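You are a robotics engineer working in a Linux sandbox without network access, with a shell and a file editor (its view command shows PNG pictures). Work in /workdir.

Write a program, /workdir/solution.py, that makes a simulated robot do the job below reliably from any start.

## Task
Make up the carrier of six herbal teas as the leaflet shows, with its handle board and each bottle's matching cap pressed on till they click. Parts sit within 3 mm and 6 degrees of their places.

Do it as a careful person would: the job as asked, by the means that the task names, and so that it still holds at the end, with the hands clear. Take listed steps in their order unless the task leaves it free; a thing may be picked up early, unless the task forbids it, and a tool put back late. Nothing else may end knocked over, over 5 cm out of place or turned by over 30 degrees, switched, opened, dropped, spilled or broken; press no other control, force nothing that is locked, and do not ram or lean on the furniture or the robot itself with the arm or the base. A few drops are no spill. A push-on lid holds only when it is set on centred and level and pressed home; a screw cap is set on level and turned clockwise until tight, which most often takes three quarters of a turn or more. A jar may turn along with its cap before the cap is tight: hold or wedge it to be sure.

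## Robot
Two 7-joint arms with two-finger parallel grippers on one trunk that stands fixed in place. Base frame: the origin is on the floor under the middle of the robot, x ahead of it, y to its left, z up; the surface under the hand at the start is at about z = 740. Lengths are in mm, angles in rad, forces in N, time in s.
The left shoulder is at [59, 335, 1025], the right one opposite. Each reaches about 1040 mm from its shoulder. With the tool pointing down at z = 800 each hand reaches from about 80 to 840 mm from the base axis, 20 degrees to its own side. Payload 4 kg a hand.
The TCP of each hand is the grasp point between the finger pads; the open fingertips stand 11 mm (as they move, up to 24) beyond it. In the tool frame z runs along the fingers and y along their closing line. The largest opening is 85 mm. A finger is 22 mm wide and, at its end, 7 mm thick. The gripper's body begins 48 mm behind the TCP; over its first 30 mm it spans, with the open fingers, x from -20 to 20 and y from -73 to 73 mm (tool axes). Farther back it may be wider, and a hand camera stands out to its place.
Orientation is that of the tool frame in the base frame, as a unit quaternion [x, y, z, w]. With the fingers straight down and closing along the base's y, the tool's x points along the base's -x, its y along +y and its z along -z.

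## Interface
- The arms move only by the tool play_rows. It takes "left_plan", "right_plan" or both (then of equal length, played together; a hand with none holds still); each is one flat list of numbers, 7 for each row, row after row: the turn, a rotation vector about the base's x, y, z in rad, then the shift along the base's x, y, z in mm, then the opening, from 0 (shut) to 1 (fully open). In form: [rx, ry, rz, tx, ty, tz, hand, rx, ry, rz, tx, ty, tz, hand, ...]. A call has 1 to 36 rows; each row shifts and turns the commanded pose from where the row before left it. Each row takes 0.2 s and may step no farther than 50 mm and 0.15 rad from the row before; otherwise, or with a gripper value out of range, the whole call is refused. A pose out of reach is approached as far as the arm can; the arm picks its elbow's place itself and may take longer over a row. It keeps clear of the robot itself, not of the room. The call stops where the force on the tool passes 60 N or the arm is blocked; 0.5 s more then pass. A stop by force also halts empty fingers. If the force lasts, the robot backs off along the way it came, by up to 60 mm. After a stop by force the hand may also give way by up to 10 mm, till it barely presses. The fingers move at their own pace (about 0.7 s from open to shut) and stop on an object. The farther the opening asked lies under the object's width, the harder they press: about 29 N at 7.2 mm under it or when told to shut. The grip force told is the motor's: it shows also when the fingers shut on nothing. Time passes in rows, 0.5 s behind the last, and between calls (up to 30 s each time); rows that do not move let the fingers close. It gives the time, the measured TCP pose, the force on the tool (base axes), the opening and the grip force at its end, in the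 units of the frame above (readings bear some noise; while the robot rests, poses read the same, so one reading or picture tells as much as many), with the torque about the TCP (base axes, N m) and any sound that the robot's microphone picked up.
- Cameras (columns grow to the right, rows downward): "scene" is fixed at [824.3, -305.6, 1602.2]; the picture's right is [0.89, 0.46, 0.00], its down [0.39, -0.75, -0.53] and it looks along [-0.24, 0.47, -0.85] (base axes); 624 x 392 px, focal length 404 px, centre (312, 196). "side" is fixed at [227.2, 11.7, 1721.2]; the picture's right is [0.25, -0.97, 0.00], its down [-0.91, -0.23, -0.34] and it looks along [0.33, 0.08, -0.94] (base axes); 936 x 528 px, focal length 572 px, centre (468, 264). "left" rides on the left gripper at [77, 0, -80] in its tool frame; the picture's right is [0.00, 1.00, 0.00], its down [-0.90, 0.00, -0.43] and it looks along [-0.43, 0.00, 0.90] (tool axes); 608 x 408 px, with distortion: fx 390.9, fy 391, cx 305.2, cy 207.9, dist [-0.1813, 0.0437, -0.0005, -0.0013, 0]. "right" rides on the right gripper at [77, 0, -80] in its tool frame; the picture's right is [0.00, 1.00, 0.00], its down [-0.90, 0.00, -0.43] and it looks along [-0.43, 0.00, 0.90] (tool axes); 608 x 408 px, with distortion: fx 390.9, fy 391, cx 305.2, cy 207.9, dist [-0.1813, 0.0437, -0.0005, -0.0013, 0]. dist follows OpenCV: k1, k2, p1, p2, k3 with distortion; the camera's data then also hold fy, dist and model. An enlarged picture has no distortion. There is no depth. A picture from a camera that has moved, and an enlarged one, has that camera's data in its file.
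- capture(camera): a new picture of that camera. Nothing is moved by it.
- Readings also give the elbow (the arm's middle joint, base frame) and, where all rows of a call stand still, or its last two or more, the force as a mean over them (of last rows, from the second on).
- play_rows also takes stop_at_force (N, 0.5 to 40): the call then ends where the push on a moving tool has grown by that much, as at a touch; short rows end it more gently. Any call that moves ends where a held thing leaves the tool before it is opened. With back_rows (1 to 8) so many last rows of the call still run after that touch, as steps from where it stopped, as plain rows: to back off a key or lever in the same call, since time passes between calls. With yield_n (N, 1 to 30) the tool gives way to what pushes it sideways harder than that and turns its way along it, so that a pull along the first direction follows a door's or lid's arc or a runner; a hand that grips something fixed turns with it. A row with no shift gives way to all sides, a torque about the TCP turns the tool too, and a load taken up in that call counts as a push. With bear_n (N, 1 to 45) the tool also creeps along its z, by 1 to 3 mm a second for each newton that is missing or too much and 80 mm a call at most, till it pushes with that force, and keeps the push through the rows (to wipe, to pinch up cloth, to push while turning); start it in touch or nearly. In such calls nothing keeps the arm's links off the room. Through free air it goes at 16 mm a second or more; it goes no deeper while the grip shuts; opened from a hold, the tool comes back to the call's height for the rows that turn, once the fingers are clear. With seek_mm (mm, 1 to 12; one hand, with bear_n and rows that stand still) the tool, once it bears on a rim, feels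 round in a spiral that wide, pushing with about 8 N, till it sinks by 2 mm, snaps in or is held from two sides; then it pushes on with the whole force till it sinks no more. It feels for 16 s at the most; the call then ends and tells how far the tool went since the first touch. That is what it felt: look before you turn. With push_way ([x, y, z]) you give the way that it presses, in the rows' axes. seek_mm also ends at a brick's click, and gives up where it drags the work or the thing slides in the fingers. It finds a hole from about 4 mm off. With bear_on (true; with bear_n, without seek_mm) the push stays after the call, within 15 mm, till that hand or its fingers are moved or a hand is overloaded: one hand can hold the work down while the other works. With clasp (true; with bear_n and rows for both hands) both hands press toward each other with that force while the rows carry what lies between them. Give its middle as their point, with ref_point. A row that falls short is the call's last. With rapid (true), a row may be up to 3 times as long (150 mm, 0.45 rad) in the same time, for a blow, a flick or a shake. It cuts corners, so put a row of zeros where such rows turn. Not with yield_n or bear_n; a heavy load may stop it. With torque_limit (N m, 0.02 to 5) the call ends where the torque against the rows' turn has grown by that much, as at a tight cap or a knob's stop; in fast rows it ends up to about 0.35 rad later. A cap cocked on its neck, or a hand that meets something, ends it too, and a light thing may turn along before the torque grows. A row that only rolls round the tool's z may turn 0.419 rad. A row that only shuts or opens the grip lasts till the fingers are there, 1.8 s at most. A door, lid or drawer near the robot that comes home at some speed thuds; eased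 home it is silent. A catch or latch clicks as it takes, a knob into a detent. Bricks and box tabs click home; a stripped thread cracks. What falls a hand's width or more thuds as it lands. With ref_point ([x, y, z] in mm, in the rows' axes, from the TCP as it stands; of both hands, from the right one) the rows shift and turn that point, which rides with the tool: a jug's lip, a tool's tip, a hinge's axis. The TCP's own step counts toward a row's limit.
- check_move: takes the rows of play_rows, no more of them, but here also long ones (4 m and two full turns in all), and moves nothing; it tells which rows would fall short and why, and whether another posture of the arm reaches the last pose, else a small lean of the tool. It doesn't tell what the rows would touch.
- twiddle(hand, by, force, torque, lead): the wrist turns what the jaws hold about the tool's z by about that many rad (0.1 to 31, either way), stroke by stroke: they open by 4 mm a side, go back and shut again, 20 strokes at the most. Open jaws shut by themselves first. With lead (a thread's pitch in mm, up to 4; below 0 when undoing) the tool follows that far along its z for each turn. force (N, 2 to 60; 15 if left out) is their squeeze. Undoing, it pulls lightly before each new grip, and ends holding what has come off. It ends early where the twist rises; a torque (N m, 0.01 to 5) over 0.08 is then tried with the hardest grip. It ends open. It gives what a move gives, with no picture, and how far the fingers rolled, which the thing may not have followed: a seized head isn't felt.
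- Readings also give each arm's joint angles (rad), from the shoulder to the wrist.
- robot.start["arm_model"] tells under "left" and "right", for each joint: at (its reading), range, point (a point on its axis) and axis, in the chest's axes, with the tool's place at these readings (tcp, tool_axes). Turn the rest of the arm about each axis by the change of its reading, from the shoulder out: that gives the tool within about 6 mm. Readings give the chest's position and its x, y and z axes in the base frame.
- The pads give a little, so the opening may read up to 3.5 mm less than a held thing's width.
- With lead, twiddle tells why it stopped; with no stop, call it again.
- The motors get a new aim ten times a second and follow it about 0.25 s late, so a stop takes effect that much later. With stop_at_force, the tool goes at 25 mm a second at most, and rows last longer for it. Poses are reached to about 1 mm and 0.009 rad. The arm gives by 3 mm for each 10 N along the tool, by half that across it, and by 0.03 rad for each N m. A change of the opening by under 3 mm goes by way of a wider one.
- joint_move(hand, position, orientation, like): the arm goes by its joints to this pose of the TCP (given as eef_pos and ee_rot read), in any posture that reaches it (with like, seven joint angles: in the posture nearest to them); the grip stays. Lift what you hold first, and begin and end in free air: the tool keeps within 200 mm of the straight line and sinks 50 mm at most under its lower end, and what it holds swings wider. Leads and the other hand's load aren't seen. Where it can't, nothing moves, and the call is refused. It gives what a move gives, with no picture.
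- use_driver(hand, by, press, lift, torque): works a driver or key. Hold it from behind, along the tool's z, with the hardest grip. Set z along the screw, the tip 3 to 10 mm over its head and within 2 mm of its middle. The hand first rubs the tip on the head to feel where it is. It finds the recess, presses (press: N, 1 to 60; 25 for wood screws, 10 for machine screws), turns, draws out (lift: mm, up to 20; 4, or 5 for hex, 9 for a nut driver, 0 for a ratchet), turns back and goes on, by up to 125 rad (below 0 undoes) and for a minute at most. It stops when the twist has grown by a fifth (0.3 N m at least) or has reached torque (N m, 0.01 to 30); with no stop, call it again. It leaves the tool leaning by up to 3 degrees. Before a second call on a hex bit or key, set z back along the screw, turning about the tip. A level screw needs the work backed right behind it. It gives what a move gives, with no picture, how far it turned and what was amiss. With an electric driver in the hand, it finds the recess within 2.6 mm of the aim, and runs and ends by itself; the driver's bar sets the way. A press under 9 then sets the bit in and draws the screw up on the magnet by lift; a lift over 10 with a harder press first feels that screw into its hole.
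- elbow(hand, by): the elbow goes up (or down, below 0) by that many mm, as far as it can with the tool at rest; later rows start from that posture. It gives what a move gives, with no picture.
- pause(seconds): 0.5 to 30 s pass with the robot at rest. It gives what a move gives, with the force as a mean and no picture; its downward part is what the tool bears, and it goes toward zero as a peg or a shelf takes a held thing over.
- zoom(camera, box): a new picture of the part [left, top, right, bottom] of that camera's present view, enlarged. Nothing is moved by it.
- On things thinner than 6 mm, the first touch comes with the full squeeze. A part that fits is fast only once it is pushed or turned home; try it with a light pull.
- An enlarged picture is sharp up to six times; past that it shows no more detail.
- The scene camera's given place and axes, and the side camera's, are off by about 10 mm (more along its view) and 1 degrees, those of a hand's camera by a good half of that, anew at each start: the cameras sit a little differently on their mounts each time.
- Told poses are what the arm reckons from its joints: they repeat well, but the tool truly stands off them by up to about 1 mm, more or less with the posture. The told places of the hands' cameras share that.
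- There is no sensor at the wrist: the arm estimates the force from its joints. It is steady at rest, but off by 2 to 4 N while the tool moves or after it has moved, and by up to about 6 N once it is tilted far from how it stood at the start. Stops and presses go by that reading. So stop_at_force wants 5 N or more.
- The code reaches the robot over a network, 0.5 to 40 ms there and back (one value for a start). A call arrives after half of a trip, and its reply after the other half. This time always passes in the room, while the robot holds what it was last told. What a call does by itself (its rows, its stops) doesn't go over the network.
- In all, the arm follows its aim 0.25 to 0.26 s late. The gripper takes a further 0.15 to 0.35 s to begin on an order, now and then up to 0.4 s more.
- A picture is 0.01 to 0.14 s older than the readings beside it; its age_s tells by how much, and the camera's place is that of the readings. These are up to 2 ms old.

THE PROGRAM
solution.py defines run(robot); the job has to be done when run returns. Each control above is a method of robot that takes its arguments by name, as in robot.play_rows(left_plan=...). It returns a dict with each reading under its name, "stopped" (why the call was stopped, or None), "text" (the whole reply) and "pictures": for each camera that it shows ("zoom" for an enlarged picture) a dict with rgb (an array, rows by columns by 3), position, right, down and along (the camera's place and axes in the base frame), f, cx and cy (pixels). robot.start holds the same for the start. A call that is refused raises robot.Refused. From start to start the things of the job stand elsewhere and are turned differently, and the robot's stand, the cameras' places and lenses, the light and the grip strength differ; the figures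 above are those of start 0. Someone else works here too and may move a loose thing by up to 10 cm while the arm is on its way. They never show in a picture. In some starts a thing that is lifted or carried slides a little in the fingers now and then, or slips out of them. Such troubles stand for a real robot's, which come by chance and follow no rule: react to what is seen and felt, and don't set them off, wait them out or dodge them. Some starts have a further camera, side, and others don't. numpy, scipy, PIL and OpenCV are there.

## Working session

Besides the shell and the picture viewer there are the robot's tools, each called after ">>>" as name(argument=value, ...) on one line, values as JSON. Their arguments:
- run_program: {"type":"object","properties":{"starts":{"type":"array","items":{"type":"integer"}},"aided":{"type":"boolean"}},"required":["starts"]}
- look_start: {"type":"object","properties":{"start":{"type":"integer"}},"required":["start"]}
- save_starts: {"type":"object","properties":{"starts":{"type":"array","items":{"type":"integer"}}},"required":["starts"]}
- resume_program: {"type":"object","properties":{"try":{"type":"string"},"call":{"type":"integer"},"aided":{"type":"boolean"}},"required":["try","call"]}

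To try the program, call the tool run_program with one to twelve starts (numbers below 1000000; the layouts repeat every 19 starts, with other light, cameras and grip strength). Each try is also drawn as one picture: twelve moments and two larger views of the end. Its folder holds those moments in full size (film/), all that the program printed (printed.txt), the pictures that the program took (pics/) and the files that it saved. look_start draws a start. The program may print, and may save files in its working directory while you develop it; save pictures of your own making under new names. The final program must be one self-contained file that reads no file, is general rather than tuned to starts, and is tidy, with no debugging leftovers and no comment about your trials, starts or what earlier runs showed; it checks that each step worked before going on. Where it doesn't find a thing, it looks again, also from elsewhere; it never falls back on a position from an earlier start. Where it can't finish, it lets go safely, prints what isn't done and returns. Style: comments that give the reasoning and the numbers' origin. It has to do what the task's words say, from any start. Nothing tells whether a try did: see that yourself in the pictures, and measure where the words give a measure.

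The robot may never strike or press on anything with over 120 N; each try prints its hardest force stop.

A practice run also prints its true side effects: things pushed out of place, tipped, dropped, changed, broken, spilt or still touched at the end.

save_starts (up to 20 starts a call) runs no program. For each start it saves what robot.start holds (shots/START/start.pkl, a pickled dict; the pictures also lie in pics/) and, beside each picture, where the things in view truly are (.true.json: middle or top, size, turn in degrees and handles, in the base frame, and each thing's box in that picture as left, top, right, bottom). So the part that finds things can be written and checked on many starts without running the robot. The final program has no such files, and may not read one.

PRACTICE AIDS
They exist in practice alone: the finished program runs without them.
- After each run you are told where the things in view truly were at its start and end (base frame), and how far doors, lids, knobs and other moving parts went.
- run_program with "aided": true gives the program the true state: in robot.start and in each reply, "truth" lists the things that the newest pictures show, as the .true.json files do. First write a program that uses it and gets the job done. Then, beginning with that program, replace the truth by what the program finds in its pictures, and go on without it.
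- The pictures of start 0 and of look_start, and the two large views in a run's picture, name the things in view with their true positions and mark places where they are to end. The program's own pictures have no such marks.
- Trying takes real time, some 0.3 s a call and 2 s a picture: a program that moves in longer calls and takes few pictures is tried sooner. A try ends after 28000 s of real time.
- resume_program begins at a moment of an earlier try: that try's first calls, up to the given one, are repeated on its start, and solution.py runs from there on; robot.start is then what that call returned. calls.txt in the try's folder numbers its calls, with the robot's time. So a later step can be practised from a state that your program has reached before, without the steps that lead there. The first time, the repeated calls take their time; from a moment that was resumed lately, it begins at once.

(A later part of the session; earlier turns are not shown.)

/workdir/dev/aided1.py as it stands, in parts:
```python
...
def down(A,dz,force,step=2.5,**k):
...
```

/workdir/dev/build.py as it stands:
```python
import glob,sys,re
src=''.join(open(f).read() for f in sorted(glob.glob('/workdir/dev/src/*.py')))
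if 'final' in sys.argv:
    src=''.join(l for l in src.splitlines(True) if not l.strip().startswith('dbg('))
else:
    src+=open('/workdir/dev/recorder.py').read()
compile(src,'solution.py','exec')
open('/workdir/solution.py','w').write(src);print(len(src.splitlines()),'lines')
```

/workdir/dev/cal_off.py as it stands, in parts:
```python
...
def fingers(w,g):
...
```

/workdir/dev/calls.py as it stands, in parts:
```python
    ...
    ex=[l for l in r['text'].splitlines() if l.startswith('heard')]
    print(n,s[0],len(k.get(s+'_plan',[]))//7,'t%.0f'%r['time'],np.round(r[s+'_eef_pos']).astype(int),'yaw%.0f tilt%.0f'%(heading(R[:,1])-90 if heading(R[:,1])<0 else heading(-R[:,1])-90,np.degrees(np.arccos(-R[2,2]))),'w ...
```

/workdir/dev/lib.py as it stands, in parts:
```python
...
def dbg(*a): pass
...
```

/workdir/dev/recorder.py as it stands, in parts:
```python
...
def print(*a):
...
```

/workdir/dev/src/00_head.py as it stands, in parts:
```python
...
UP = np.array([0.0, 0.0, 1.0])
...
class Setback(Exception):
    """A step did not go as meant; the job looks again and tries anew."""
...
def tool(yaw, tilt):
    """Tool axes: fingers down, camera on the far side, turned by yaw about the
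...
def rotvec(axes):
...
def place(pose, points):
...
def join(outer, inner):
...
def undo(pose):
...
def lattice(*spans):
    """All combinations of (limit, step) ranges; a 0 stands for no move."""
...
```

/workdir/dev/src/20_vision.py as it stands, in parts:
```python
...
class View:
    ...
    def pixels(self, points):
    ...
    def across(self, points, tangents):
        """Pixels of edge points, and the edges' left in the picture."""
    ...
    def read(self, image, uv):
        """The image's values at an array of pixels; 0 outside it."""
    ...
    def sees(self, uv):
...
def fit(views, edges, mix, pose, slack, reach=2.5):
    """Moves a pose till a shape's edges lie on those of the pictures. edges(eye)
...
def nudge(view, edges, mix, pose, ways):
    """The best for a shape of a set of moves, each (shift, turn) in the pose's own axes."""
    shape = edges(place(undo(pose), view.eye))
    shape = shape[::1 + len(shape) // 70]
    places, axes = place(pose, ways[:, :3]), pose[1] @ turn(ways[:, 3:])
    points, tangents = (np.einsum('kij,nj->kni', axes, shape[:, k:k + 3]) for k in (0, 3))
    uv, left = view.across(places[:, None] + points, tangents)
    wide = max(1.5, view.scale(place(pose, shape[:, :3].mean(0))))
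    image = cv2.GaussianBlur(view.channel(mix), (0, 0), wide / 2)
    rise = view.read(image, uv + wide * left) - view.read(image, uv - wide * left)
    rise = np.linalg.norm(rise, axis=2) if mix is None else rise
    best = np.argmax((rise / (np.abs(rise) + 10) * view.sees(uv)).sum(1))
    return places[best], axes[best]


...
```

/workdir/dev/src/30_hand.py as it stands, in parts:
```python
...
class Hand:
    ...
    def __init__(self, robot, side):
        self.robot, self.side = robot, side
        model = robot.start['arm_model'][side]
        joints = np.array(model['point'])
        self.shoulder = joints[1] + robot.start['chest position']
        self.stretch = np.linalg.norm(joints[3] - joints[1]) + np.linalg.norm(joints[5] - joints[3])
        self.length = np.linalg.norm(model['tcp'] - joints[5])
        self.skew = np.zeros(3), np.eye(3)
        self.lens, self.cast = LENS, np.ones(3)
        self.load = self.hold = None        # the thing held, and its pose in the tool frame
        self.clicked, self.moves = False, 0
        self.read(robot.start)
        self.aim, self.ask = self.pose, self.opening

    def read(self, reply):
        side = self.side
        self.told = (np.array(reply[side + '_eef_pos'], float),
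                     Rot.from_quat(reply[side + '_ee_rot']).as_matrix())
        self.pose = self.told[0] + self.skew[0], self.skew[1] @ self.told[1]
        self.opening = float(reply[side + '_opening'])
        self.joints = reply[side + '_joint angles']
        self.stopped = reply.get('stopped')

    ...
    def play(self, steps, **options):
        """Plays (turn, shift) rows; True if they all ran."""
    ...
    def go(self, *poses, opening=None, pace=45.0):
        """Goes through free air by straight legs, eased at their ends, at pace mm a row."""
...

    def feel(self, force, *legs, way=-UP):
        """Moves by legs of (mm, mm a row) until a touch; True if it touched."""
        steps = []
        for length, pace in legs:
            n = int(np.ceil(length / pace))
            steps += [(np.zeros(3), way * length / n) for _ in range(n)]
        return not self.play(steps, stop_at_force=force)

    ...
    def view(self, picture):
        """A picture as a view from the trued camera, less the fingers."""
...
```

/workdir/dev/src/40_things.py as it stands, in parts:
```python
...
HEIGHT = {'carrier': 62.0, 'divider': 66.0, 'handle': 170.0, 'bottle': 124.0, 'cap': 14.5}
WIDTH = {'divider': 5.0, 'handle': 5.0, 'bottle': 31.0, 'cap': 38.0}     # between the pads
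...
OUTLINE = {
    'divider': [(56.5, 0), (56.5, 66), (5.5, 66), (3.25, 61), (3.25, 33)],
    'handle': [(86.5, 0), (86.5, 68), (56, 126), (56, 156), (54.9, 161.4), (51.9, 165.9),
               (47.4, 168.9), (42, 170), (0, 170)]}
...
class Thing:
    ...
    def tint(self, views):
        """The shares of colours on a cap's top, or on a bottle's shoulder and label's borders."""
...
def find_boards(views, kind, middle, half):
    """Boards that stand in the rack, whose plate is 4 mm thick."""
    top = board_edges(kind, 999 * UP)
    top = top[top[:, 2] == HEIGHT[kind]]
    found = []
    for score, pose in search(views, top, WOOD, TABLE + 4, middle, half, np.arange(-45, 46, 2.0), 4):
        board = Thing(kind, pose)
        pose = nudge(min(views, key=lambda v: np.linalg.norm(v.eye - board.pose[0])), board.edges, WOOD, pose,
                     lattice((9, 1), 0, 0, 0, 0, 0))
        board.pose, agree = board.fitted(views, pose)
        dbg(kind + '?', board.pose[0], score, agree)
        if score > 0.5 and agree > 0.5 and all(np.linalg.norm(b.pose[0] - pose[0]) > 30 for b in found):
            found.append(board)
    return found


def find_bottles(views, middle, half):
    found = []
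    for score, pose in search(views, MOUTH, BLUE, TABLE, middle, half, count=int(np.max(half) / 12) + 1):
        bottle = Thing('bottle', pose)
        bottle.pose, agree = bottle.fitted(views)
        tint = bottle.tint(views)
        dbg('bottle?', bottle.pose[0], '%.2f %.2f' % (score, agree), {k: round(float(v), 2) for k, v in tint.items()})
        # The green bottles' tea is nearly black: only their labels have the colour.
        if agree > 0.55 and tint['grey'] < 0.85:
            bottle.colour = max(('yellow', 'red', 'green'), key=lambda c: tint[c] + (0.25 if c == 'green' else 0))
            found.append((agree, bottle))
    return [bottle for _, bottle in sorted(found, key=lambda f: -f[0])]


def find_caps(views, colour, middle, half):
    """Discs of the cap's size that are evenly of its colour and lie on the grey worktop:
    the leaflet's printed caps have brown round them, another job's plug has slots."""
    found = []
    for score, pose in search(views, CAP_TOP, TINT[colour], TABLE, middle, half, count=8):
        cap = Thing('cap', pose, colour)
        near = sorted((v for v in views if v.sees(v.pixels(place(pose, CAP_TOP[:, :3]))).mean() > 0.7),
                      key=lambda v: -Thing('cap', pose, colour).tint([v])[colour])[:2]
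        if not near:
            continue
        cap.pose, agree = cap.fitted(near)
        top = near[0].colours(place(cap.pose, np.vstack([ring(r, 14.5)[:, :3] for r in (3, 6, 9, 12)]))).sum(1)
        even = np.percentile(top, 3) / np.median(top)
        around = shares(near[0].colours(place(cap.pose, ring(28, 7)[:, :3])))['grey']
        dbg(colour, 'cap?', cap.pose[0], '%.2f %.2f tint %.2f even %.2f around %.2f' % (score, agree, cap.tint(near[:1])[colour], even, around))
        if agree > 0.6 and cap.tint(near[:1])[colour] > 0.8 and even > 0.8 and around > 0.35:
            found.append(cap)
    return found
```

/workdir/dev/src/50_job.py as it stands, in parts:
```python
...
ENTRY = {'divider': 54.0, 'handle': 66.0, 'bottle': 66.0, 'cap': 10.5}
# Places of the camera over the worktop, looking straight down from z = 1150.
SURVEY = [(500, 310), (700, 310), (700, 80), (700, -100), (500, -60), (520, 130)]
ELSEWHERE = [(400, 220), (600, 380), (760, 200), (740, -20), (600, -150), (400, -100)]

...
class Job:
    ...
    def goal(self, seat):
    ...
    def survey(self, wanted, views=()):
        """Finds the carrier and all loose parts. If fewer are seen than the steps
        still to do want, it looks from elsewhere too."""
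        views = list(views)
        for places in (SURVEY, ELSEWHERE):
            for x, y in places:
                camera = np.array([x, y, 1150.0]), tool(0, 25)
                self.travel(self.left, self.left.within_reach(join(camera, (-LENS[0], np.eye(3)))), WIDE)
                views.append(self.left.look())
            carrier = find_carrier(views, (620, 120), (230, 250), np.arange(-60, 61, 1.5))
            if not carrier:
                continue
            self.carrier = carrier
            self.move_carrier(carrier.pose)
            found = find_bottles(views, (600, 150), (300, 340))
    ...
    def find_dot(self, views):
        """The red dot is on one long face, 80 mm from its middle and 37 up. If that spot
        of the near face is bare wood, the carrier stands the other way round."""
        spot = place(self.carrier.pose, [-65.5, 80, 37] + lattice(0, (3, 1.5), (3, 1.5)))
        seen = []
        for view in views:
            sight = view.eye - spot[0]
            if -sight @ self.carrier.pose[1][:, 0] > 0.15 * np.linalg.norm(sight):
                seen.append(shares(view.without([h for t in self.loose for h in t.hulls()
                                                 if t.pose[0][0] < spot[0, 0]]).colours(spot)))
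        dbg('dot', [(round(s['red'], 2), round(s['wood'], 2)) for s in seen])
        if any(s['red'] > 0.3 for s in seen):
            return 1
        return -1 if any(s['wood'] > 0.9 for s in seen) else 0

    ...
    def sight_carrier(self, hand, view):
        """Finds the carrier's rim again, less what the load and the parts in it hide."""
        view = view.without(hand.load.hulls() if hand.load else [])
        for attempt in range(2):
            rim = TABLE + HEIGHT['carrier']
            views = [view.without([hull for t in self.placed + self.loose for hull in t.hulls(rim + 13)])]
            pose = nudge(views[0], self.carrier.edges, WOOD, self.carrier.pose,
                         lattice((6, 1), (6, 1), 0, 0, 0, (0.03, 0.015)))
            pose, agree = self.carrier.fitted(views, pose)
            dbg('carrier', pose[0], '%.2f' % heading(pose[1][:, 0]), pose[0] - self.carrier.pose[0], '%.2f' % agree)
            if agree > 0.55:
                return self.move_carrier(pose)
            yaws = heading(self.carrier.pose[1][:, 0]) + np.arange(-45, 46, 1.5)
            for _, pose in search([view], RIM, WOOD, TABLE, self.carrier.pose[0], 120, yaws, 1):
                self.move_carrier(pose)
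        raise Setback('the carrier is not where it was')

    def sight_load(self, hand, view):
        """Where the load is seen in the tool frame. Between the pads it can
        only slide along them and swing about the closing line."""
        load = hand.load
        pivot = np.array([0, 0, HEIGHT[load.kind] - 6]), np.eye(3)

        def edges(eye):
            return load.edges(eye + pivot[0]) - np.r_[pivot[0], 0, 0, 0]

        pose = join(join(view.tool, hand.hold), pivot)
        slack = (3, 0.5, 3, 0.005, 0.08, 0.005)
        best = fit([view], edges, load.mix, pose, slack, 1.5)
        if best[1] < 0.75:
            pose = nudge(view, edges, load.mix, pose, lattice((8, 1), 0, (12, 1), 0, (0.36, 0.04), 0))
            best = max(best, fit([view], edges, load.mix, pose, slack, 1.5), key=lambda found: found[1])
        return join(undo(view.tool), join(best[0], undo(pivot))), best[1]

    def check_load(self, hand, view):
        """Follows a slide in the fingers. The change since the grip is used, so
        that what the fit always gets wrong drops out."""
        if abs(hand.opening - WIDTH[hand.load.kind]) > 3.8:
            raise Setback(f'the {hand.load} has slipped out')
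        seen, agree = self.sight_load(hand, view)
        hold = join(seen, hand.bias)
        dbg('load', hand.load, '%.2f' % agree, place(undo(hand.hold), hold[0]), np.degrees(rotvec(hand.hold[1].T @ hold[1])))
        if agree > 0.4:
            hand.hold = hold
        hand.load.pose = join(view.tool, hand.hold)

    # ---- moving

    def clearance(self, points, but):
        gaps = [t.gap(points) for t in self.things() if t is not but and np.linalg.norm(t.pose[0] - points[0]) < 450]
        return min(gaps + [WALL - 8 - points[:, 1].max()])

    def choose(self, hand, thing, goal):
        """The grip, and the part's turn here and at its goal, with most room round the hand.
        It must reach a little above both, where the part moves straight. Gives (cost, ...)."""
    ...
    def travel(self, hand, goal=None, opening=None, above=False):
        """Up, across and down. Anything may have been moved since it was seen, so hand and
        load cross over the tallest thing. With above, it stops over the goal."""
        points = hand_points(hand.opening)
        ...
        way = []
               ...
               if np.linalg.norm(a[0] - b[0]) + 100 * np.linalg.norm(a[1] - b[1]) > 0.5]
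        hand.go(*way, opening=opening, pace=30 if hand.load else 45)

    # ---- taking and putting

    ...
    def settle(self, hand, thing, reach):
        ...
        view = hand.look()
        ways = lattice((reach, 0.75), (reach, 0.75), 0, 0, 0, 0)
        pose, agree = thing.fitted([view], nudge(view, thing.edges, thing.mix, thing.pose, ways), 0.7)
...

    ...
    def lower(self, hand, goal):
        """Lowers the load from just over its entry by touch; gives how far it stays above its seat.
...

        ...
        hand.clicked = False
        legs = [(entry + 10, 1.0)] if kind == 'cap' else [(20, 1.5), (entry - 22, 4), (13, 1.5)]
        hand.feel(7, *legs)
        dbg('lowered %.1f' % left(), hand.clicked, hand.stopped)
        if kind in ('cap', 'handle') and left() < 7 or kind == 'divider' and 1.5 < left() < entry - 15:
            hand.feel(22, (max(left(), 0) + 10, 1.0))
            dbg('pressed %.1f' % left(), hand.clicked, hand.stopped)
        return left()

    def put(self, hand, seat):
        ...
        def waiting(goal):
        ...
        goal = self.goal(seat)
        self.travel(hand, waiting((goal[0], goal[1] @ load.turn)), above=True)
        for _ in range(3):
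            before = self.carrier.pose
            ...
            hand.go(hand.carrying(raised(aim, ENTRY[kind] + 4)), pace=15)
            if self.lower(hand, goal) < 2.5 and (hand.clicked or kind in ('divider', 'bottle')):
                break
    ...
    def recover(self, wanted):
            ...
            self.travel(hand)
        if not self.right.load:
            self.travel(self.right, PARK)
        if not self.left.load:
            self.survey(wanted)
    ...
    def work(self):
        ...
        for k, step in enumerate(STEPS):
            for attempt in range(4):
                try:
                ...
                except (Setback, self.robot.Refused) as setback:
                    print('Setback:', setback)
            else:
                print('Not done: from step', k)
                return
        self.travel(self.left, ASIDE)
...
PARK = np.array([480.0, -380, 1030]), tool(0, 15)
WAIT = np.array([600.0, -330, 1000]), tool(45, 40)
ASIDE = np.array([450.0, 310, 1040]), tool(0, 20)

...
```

View /workdir/v/m.png

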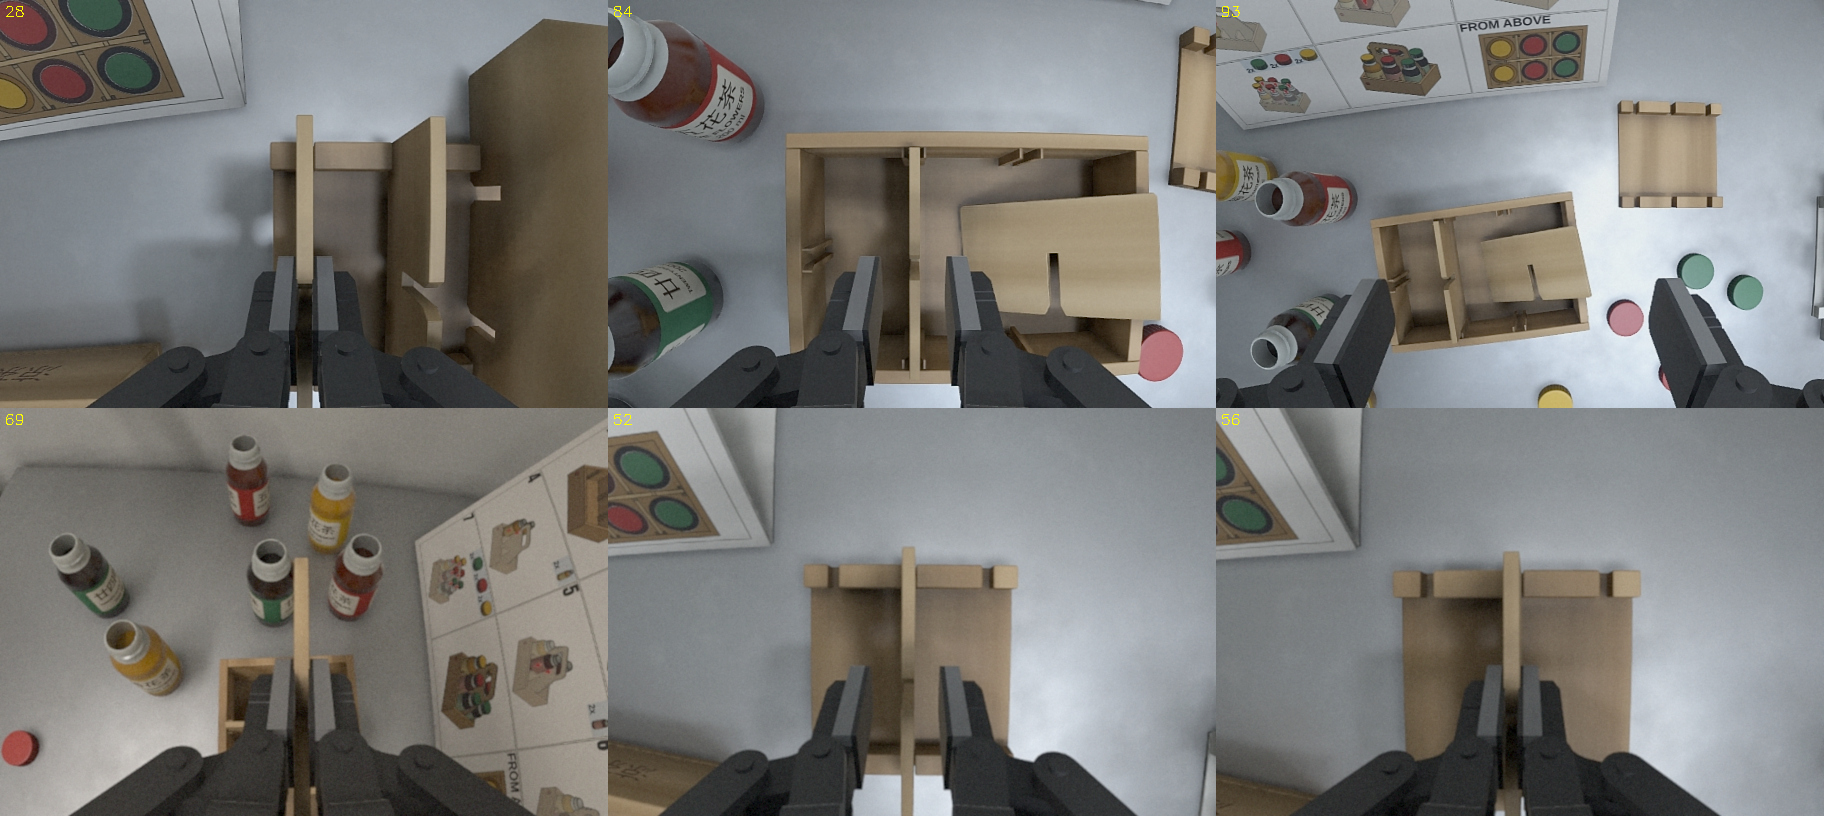

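```bash
cd /workdir; grep -v "cap?\|bottle?" runs/009_start0/log.txt | sed 's/stopped in row.*as much.*/STOP/' | cut -c1-110 | awk -F'[][]' '$2>93' | grep -v "settle\|spot" | head -150
```

```text
[94] take yellow bottle [445.09 189.17 740.  ] cost 4.9 yaw 0 put 2 (6, 0)
[102] gripped 30.4 0.86 [ 0.23 -0.11 -0.06] [-0.05 -0.12  0.  ]
[104] load yellow bottle 0.97 [-0.27 -0.07  0.  ] [-0.04  0.13  0.  ]
[104] carrier [632.33 125.83 739.13] -5.43 [-0.22 -0.18  0.2 ] 0.98
[107] load yellow bottle 0.93 [0.01 0.05 0.03] [ 0.02  0.   -0.  ]
[107] carrier [632.48 125.61 739.94] -5.52 [ 0.14 -0.22  0.81] 0.84
[109] lowered 1.3 False STOP
[112] placed yellow bottle [0.55 0.49 0.12] 0.97
[112] take yellow bottle [738.09 404.17 740.43] cost 5.2 yaw 30 put -6 (12, 0)
[120] gripped 30.4 0.98 [ 0.63 -0.04 -0.15] [-0.02 -0.34 -0.  ]
[122] load yellow bottle 0.88 [ 0.53 -0.04  0.17] [-0.01 -0.24 -0.  ]
[122] carrier [632.4  125.22 739.14] -5.57 [-0.08 -0.39 -0.79] 0.96
[125] load yellow bottle 0.86 [ 0.03 -0.05  0.16] [-0.01  0.01  0.  ]
[125] carrier [632.1  125.37 739.7 ] -5.51 [-0.3   0.15  0.56] 0.94
[127] lowered 1.4 False STOP
[130] placed yellow bottle [ 0.37  0.83 -0.12] 0.93
[130] take red bottle [521.05 287.77 739.73] cost 6.2 yaw 0 put -6 (6, 0)
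[138] gripped 30.4 0.95 [ 0.15 -0.05 -0.06] [-0.03 -0.09 -0.  ]
[140] load red bottle 1.00 [-0.06 -0.01 -0.09] [ 0. -0. -0.]
[140] carrier [632.58 125.6  738.67] -5.43 [ 0.49  0.24 -1.03] 0.92
[143] load red bottle 0.98 [ 0.2   0.03 -0.12] [ 0.01 -0.12 -0.  ]
[143] carrier [632.32 125.65 739.46] -5.46 [-0.27  0.05  0.79] 0.75
[145] lowered 1.7 False STOP
[148] placed red bottle [-0.47  1.21  0.53] 0.94
[148] take red bottle [719.59 288.32 740.25] cost 5.9 yaw 0 put -5 (6, 0)
[156] gripped 30.0 0.98 [ 0.05  0.12 -0.07] [ 0.06 -0.04  0.  ]
[158] load red bottle 1.00 [0.   0.03 0.08] [ 0.01 -0.    0.  ]
[158] carrier [632.58 125.4  738.83] -5.52 [ 0.27 -0.25 -0.63] 0.96
[161] load red bottle 0.98 [0.03 0.01 0.09] [0.   0.02 0.  ]
[161] carrier [632.49 125.69 739.43] -5.54 [-0.09  0.29  0.6 ] 0.90
[163] lowered 1.6 False STOP
[166] placed red bottle [-0.72  0.73 -0.3 ] 0.73
[166] take green bottle [505.58 372.36 740.04] cost 6.3 yaw 0 put -6 (6, 0)
[174] gripped 30.0 0.95 [ 0.08  0.16 -0.04] [ 0.08 -0.05 -0.  ]
[176] load green bottle 1.00 [0.01 0.11 0.05] [ 0.06 -0.02 -0.  ]
[176] carrier [632.99 126.24 739.06] -5.60 [ 0.5   0.55 -0.36] 0.91
[179] load green bottle 1.00 [ 0.07  0.1  -0.  ] [ 0.05 -0.03 -0.  ]
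[179] carrier [632.16 126.16 739.35] -5.45 [-0.83 -0.08  0.29] 0.67
[181] lowered 1.8 False STOP
[184] placed green bottle [-0.79 -0.11  0.46] 0.96
[184] take green bottle [629.87 302.41 740.28] cost 5.9 yaw 0 put -5 (6, 0)
[192] gripped 30.0 0.98 [ 0.28  0.07 -0.06] [ 0.04 -0.15 -0.  ]
[194] load green bottle 0.97 [ 0.01  0.1  -0.13] [ 0.04 -0.05 -0.  ]
[194] carrier [632.89 125.98 738.7 ] -5.47 [ 0.73 -0.18 -0.65] 0.96
[197] load green bottle 0.98 [0.07 0.14 0.12] [ 0.06 -0.   -0.  ]
[197] carrier [632.6  125.8  739.16] -5.46 [-0.29 -0.18  0.46] 0.92
[199] lowered 1.8 False STOP
[202] placed green bottle [-0.46  0.44  0.61] 0.89
[202] take yellow cap [443.34 -36.98 737.99] cost 6.7 yaw 0 put 3 (6, 0)
[210] gripped 37.2 1.00 [ 0.42 -0.03  0.48] [-0.06 -0.73  0.  ]
[212] load yellow cap 0.94 [-0.39  0.03 -0.48] [-0.    0.99  0.  ]
[212] carrier [632.45 125.58 739.51] -5.60 [-0.15 -0.23  0.35] 0.94
[214] mouth [668.46 183.25 747.75] [0.29 0.88 0.24] 1.00
[217] lowered -0.6 True STOP
[218] pressed -0.4 True None
[221] placed yellow cap [ 1.42 -0.54  1.3 ] 1.00
[221] take yellow cap [575.15 -37.27 737.94] cost 7.7 yaw 30 put 2 (9, 0)
[229] gripped 38.0 1.00 [0.54 0.01 0.63] [ 0.06 -0.95  0.  ]
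[231] load yellow cap 0.88 [0.03 0.05 0.22] [ 0.08  0.13 -0.  ]
[231] carrier [632.36 125.65 739.02] -5.46 [-0.1   0.08 -0.49] 0.92
[233] mouth [608.28 188.61 747.45] [0.08 0.37 0.42] 0.94
[236] lowered 0.2 True STOP
[237] pressed 0.0 True None
[240] placed yellow cap [ 1.07 -0.14  0.15] 1.00
[240] take red cap [513.76 -32.72 737.96] cost 7.8 yaw 0 put -5 (6, 0)
[248] gripped 38.0 1.00 [ 0.5  -0.01  0.56] [-0.03 -1.05 -0.  ]
[250] load red cap 0.78 [ 0.33 -0.03  0.39] [-0.03  0.46  0.  ]
[250] carrier [632.67 126.22 739.55] -5.58 [0.31 0.56 0.52] 0.92
[252] mouth [661.72 124.17 747.87] [-0.8   0.87  0.32] 1.00
[255] lowered -0.3 True STOP
[256] pressed -0.2 True None
[259] placed red cap [ 0.98 -0.61  1.52] 1.00
[259] take red cap [ 503.1  -118.68  739.28] cost 7.7 yaw 0 put 2 (15, 0)
[267] gripped 37.2 0.94 [0.5  0.06 0.63] [-0.04 -1.55 -0.  ]
[269] load red cap 0.78 [-0.32 -0.3  -0.46] [-0.03  0.56  0.  ]
[269] carrier [632.6  125.81 739.3 ] -5.47 [-0.07 -0.4  -0.25] 0.90
[271] mouth [602.56 129.02 746.59] [-0.17  0.35 -0.71] 1.00
[274] lowered -0.5 True STOP
[275] pressed -0.2 True None
[278] placed red cap [0.09 0.39 1.01] 1.00
[278] take green cap [ 598.62 -121.33  738.77] cost 8.1 yaw 0 put -5 (6, 0)
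[286] gripped 38.0 0.94 [0.29 0.01 0.36] [-0.02  0.18 -0.  ]
[288] load green cap 0.88 [0.22 0.07 0.28] [-0.01  1.42  0.  ]
[288] carrier [632.91 126.09 739.92] -5.58 [0.31 0.27 0.61] 0.92
[290] mouth [656.01  63.46 748.3 ] [-0.93  0.    0.38] 1.00
[293] lowered -0.6 True STOP
[294] pressed -0.4 True None
[297] placed green cap [ 1.12 -0.48  1.09] 0.98
[297] take green cap [ 626.52 -197.66  741.12] cost 7.4 yaw -15 put 2 (12, 0)
[305] gripped 36.9 1.00 [ 0.48 -0.07  0.68] [-0.02 -1.05 -0.  ]
[307] load green cap 1.00 [-0.19 -0.03  0.07] [-0.02  0.71  0.  ]
[307] carrier [632.75 125.71 739.74] -5.48 [-0.16 -0.37 -0.17] 0.91
[309] mouth [596.59  69.12 746.62] [-0.57  0.26 -1.12] 1.00
[312] lowered 0.5 True STOP
[313] pressed 0.6 True None
[316] placed green cap [0.86 0.08 0.39] 1.00
[317] PRINT Done
```

```bash
cd /workdir; python - <<'E'
p='dev/src/20_vision.py';s=open(p).read()
s=s.replace("""    shape = shape[::1 + len(shape) // 70]
""","""    shape = shape[view.sees(view.pixels(place(pose, shape[:, :3])))]
    if not len(shape):
        return pose
    shape = shape[::1 + len(shape) // 90]
""")
open(p,'w').write(s)

p='dev/src/30_hand.py';s=open(p).read()
s=s.replace("""        self.joints = reply[side + '_joint angles']
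""","""        self.joints, self.elbow = reply[side + '_joint angles'], np.array(reply[side + '_elbow'])
""")
s=s.replace("""    def feel(self,""","""    def lift_elbow(self):
        \"\"\"Over many moves the elbow drifts sideways, the left one toward the wall.\"\"\"
        side = np.cross(UP, self.pose[0] - self.length * self.pose[1][:, 2] - self.shoulder)
        if abs((self.elbow - self.shoulder) @ side) > 45 * np.linalg.norm(side):
            before = self.elbow
            self.read(self.robot.elbow(hand=self.side, by=150))
            dbg('elbow', before, self.elbow, self.joints, self.pose[0] - self.aim[0])

    def feel(self,""")
s=s.replace("self.load = self.hold = None        # the thing held, and its pose in the tool frame","self.load = self.hold = None        # the thing held, and its pose in the tool frame\n        self.first = None                   # that pose when it was gripped, and as it was seen then")
open(p,'w').write(s)

p='dev/src/40_things.py';s=open(p).read()
s=s.replace("        dbg('bottle?', bottle.pose[0], '%.2f %.2f' % (score, agree), {k: round(float(v), 2) for k, v in tint.items()})\n","        dbg('bottle?', bottle.pose[0], '%.2f %.2f' % (score, agree), {k: round(float(v), 2) for k, v in tint.items()}) if 0.42 < agree < 0.7 else 0\n")
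s=s.replace("tint(near[:1])[colour], even, around))\n","tint(near[:1])[colour], even, around)) if agree > 0.45 and cap.tint(near[:1])[colour] > 0.3 and (agree < 0.7 or even < 0.88 or around < 0.5 or cap.tint(near[:1])[colour] < 0.9) else 0\n")
s=s.replace("        dbg(kind + '?', board.pose[0], score, agree)\n","        dbg(kind + '?', board.pose[0], score, agree) if score > 0.4 and agree > 0.4 else 0\n")
open(p,'w').write(s)

p='dev/src/50_job.py';s=open(p).read()
s=s.replace("""# Places of the camera over the worktop, looking straight down from z = 1150.
SURVEY = [(500, 310), (700, 310), (700, 80), (700, -100), (500, -60), (520, 130)]
ELSEWHERE = [(400, 220), (600, 380), (760, 200), (740, -20), (600, -150), (400, -100)]""",
"""# The left camera's x and y at z = 1150, and the tool's tilt: at 25 it looks straight down.
SURVEY = [(590, 310, 12), (700, 310, 25), (700, 80, 25), (700, -100, 25), (590, -60, 12), (570, 130, 15)]
ELSEWHERE = [(520, 230, 0), (640, 390, 18), (750, 200, 32), (730, -20, 32), (640, -150, 15), (520, -80, 0)]""")
s=s.replace("""            for x, y in places:
                camera = np.array([x, y, 1150.0]), tool(0, 25)""","""            for x, y, tilt in places:
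                camera = np.array([x, y, 1150.0]), tool(0, tilt)""")
a=s.index("    def sight_load(");b=s.index("    # ---- moving")
s=s[:a]+'''    def sight_load(self, hand, view, hold):
        """Where the load is seen in the tool frame. Between the pads it can
        only slide along them and swing about the closing line."""
        load = hand.load
        pivot = np.array([0, 0, HEIGHT[load.kind] - 6]), np.eye(3)

        def edges(eye):
            return load.edges(eye + pivot[0]) - np.r_[pivot[0], 0, 0, 0]

        pose = join(join(view.tool, hold), pivot)
        slack = (3, 0.5, 3, 0.005, 0.08, 0.005)
        best = fit([view], edges, load.mix, pose, slack, 1.5)
        if best[1] < 0.7:
            pose = nudge(view, edges, load.mix, pose, lattice((8, 1), 0, (12, 1), 0, (0.36, 0.04), 0))
            again = fit([view], edges, load.mix, pose, slack, 1.5)
            best = again if again[1] > best[1] + 0.15 else best
        return join(undo(view.tool), join(best[0], undo(pivot))), best[1]

    def check_load(self, hand, view):
        """Follows a slide in the fingers. The change since the grip is used, so that what
        the fit always gets wrong drops out; a pixel or so comes with the changing light."""
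        load, (hold, first) = hand.load, hand.first
        if abs(hand.opening - WIDTH[load.kind]) > 3.8:
            raise Setback(f'the {load} has slipped out')
        seen, agree = self.sight_load(hand, view, first)
        then, now = join(view.tool, first), join(view.tool, seen)
        shape = load.edges(place(undo(then), view.eye))
        uv, left = view.across(place(then, shape[:, :3]), shape[:, 3:] @ then[1].T)
        moved = (np.abs(((view.pixels(place(now, shape[:, :3])) - uv) * left).sum(1)) * view.sees(uv)).max()
        hand.hold = join(join(seen, undo(first)), hold) if moved > 1.5 and agree > 0.4 else hold
        dbg('load', load, '%.2f moved %.1f' % (agree, moved), place(undo(hold), hand.hold[0]), np.degrees(rotvec(hold[1].T @ hand.hold[1])), 'SLIDE' if moved > 1.5 else '')
        load.pose = join(view.tool, hand.hold)

'''+s[b:]
s=s.replace("""        seen, agree = self.sight_load(hand, view)
        hand.bias = join(undo(seen), hand.hold)
        dbg('gripped', hand.opening, '%.2f' % agree, hand.bias[0], np.degrees(rotvec(hand.bias[1])))""","""        hand.first = hand.hold, self.sight_load(hand, view, hand.hold)[0]
        dbg('gripped', hand.opening)""")
s=s.replace("""        ways = lattice((reach, 0.75), (reach, 0.75), 0, 0, 0, 0)""","""        ways = lattice((1.5 if thing.kind in OUTLINE else reach, 0.75), (reach, 0.75), 0, 0, 0, 0)""")
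s=s.replace("""        hand.go(*way, opening=opening, pace=30 if hand.load else 45)
""","""        hand.go(*way, opening=opening, pace=30 if hand.load else 45)
        hand.lift_elbow()
""")
s=s.replace("""        legs = [(entry + 10, 1.0)] if kind == 'cap' else [(20, 1.5), (entry - 22, 4), (13, 1.5)]""","""        legs = [(entry + 12, 1.0)] if kind == 'cap' else [(19.5, 1.5), (entry - 21, 4), (15, 1.5)]""")
s=s.replace("""        if kind in ('cap', 'handle') and left() < 7 or kind == 'divider' and 1.5 < left() < entry - 15:
            hand.feel(22, (max(left(), 0) + 10, 1.0))
            dbg('pressed %.1f' % left(), hand.clicked, hand.stopped)
        return left()""","""        if kind in ('cap', 'handle') and left() < 7 and not hand.clicked or kind == 'divider' and 2 < left() < entry - 15:
            hand.feel(22, (max(left(), 0) + 10, 1.0))
            dbg('pressed %.1f' % left(), hand.clicked, hand.stopped)
        short = left()
        hand.play([(np.zeros(3), max(0.0, (hand.pose[0] - hand.aim[0])[2]) * UP)])      # take the push off
        return short""")
s=s.replace("""        self.travel(hand, waiting((goal[0], goal[1] @ load.turn)), above=True)
        for _ in range(3):""","""        # The handle and the leaning hand would hide the carrier, so that look is from short of it.
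        self.travel(hand, waiting((goal[0] - [0, 110 * (kind == 'handle'), 0], goal[1] @ load.turn)), above=True)
        for _ in range(3):""")
s=s.replace("if self.lower(hand, goal) < 2.5 and","if self.lower(hand, goal) < 3.5 and")
s=s.replace("""        if not self.right.load:
            self.travel(self.right, PARK)
        if not self.left.load:""","""        self.travel(self.right, WAIT if self.right.load else PARK, above=True)
        if not self.left.load:""")
s=s.replace("ASIDE = np.array([450.0, 310, 1040]), tool(0, 20)","ASIDE = np.array([480.0, 320, 1030]), tool(0, 5)")
s=s.replace("""            for attempt in range(4):""","""            for attempt in range(2):""")
s=s.replace("""                print('Not done: from step', k)
                return""","""                print('Not done: step', k)
                if self.left.load or kind_of(step) == 'handle' and self.right.load:
                    return""").replace("kind_of(step)","step[0]")
s=s.replace("print('Setback:', setback)","print('Setback:', str(setback)[:75])")
s=s.replace("dbg('lowered %.1f' % left(), hand.clicked, hand.stopped)","dbg('lowered %.1f' % left(), hand.clicked, (hand.stopped or '')[:50])").replace("dbg('pressed %.1f' % left(), hand.clicked, hand.stopped)","dbg('pressed %.1f' % left(), hand.clicked, (hand.stopped or '')[:50])")
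s=s.replace("dbg('dot', [(round(s['red'], 2), round(s['wood'], 2)) for s in seen])","dbg('dot', ['%.2f/%.2f' % (s['red'], s['wood']) for s in seen])")
open(p,'w').write(s)
E
sed -i "s/'yaw%.0f tilt%.0f'%(heading(R\[:,1\])-90 if heading(R\[:,1\])<0 else heading(-R\[:,1\])-90,/'yaw%.0f tilt%.0f'%((heading(-R[:,1])+90)%360-180,/" dev/calls.py; python dev/build.py
```

```text
1101 lines
```

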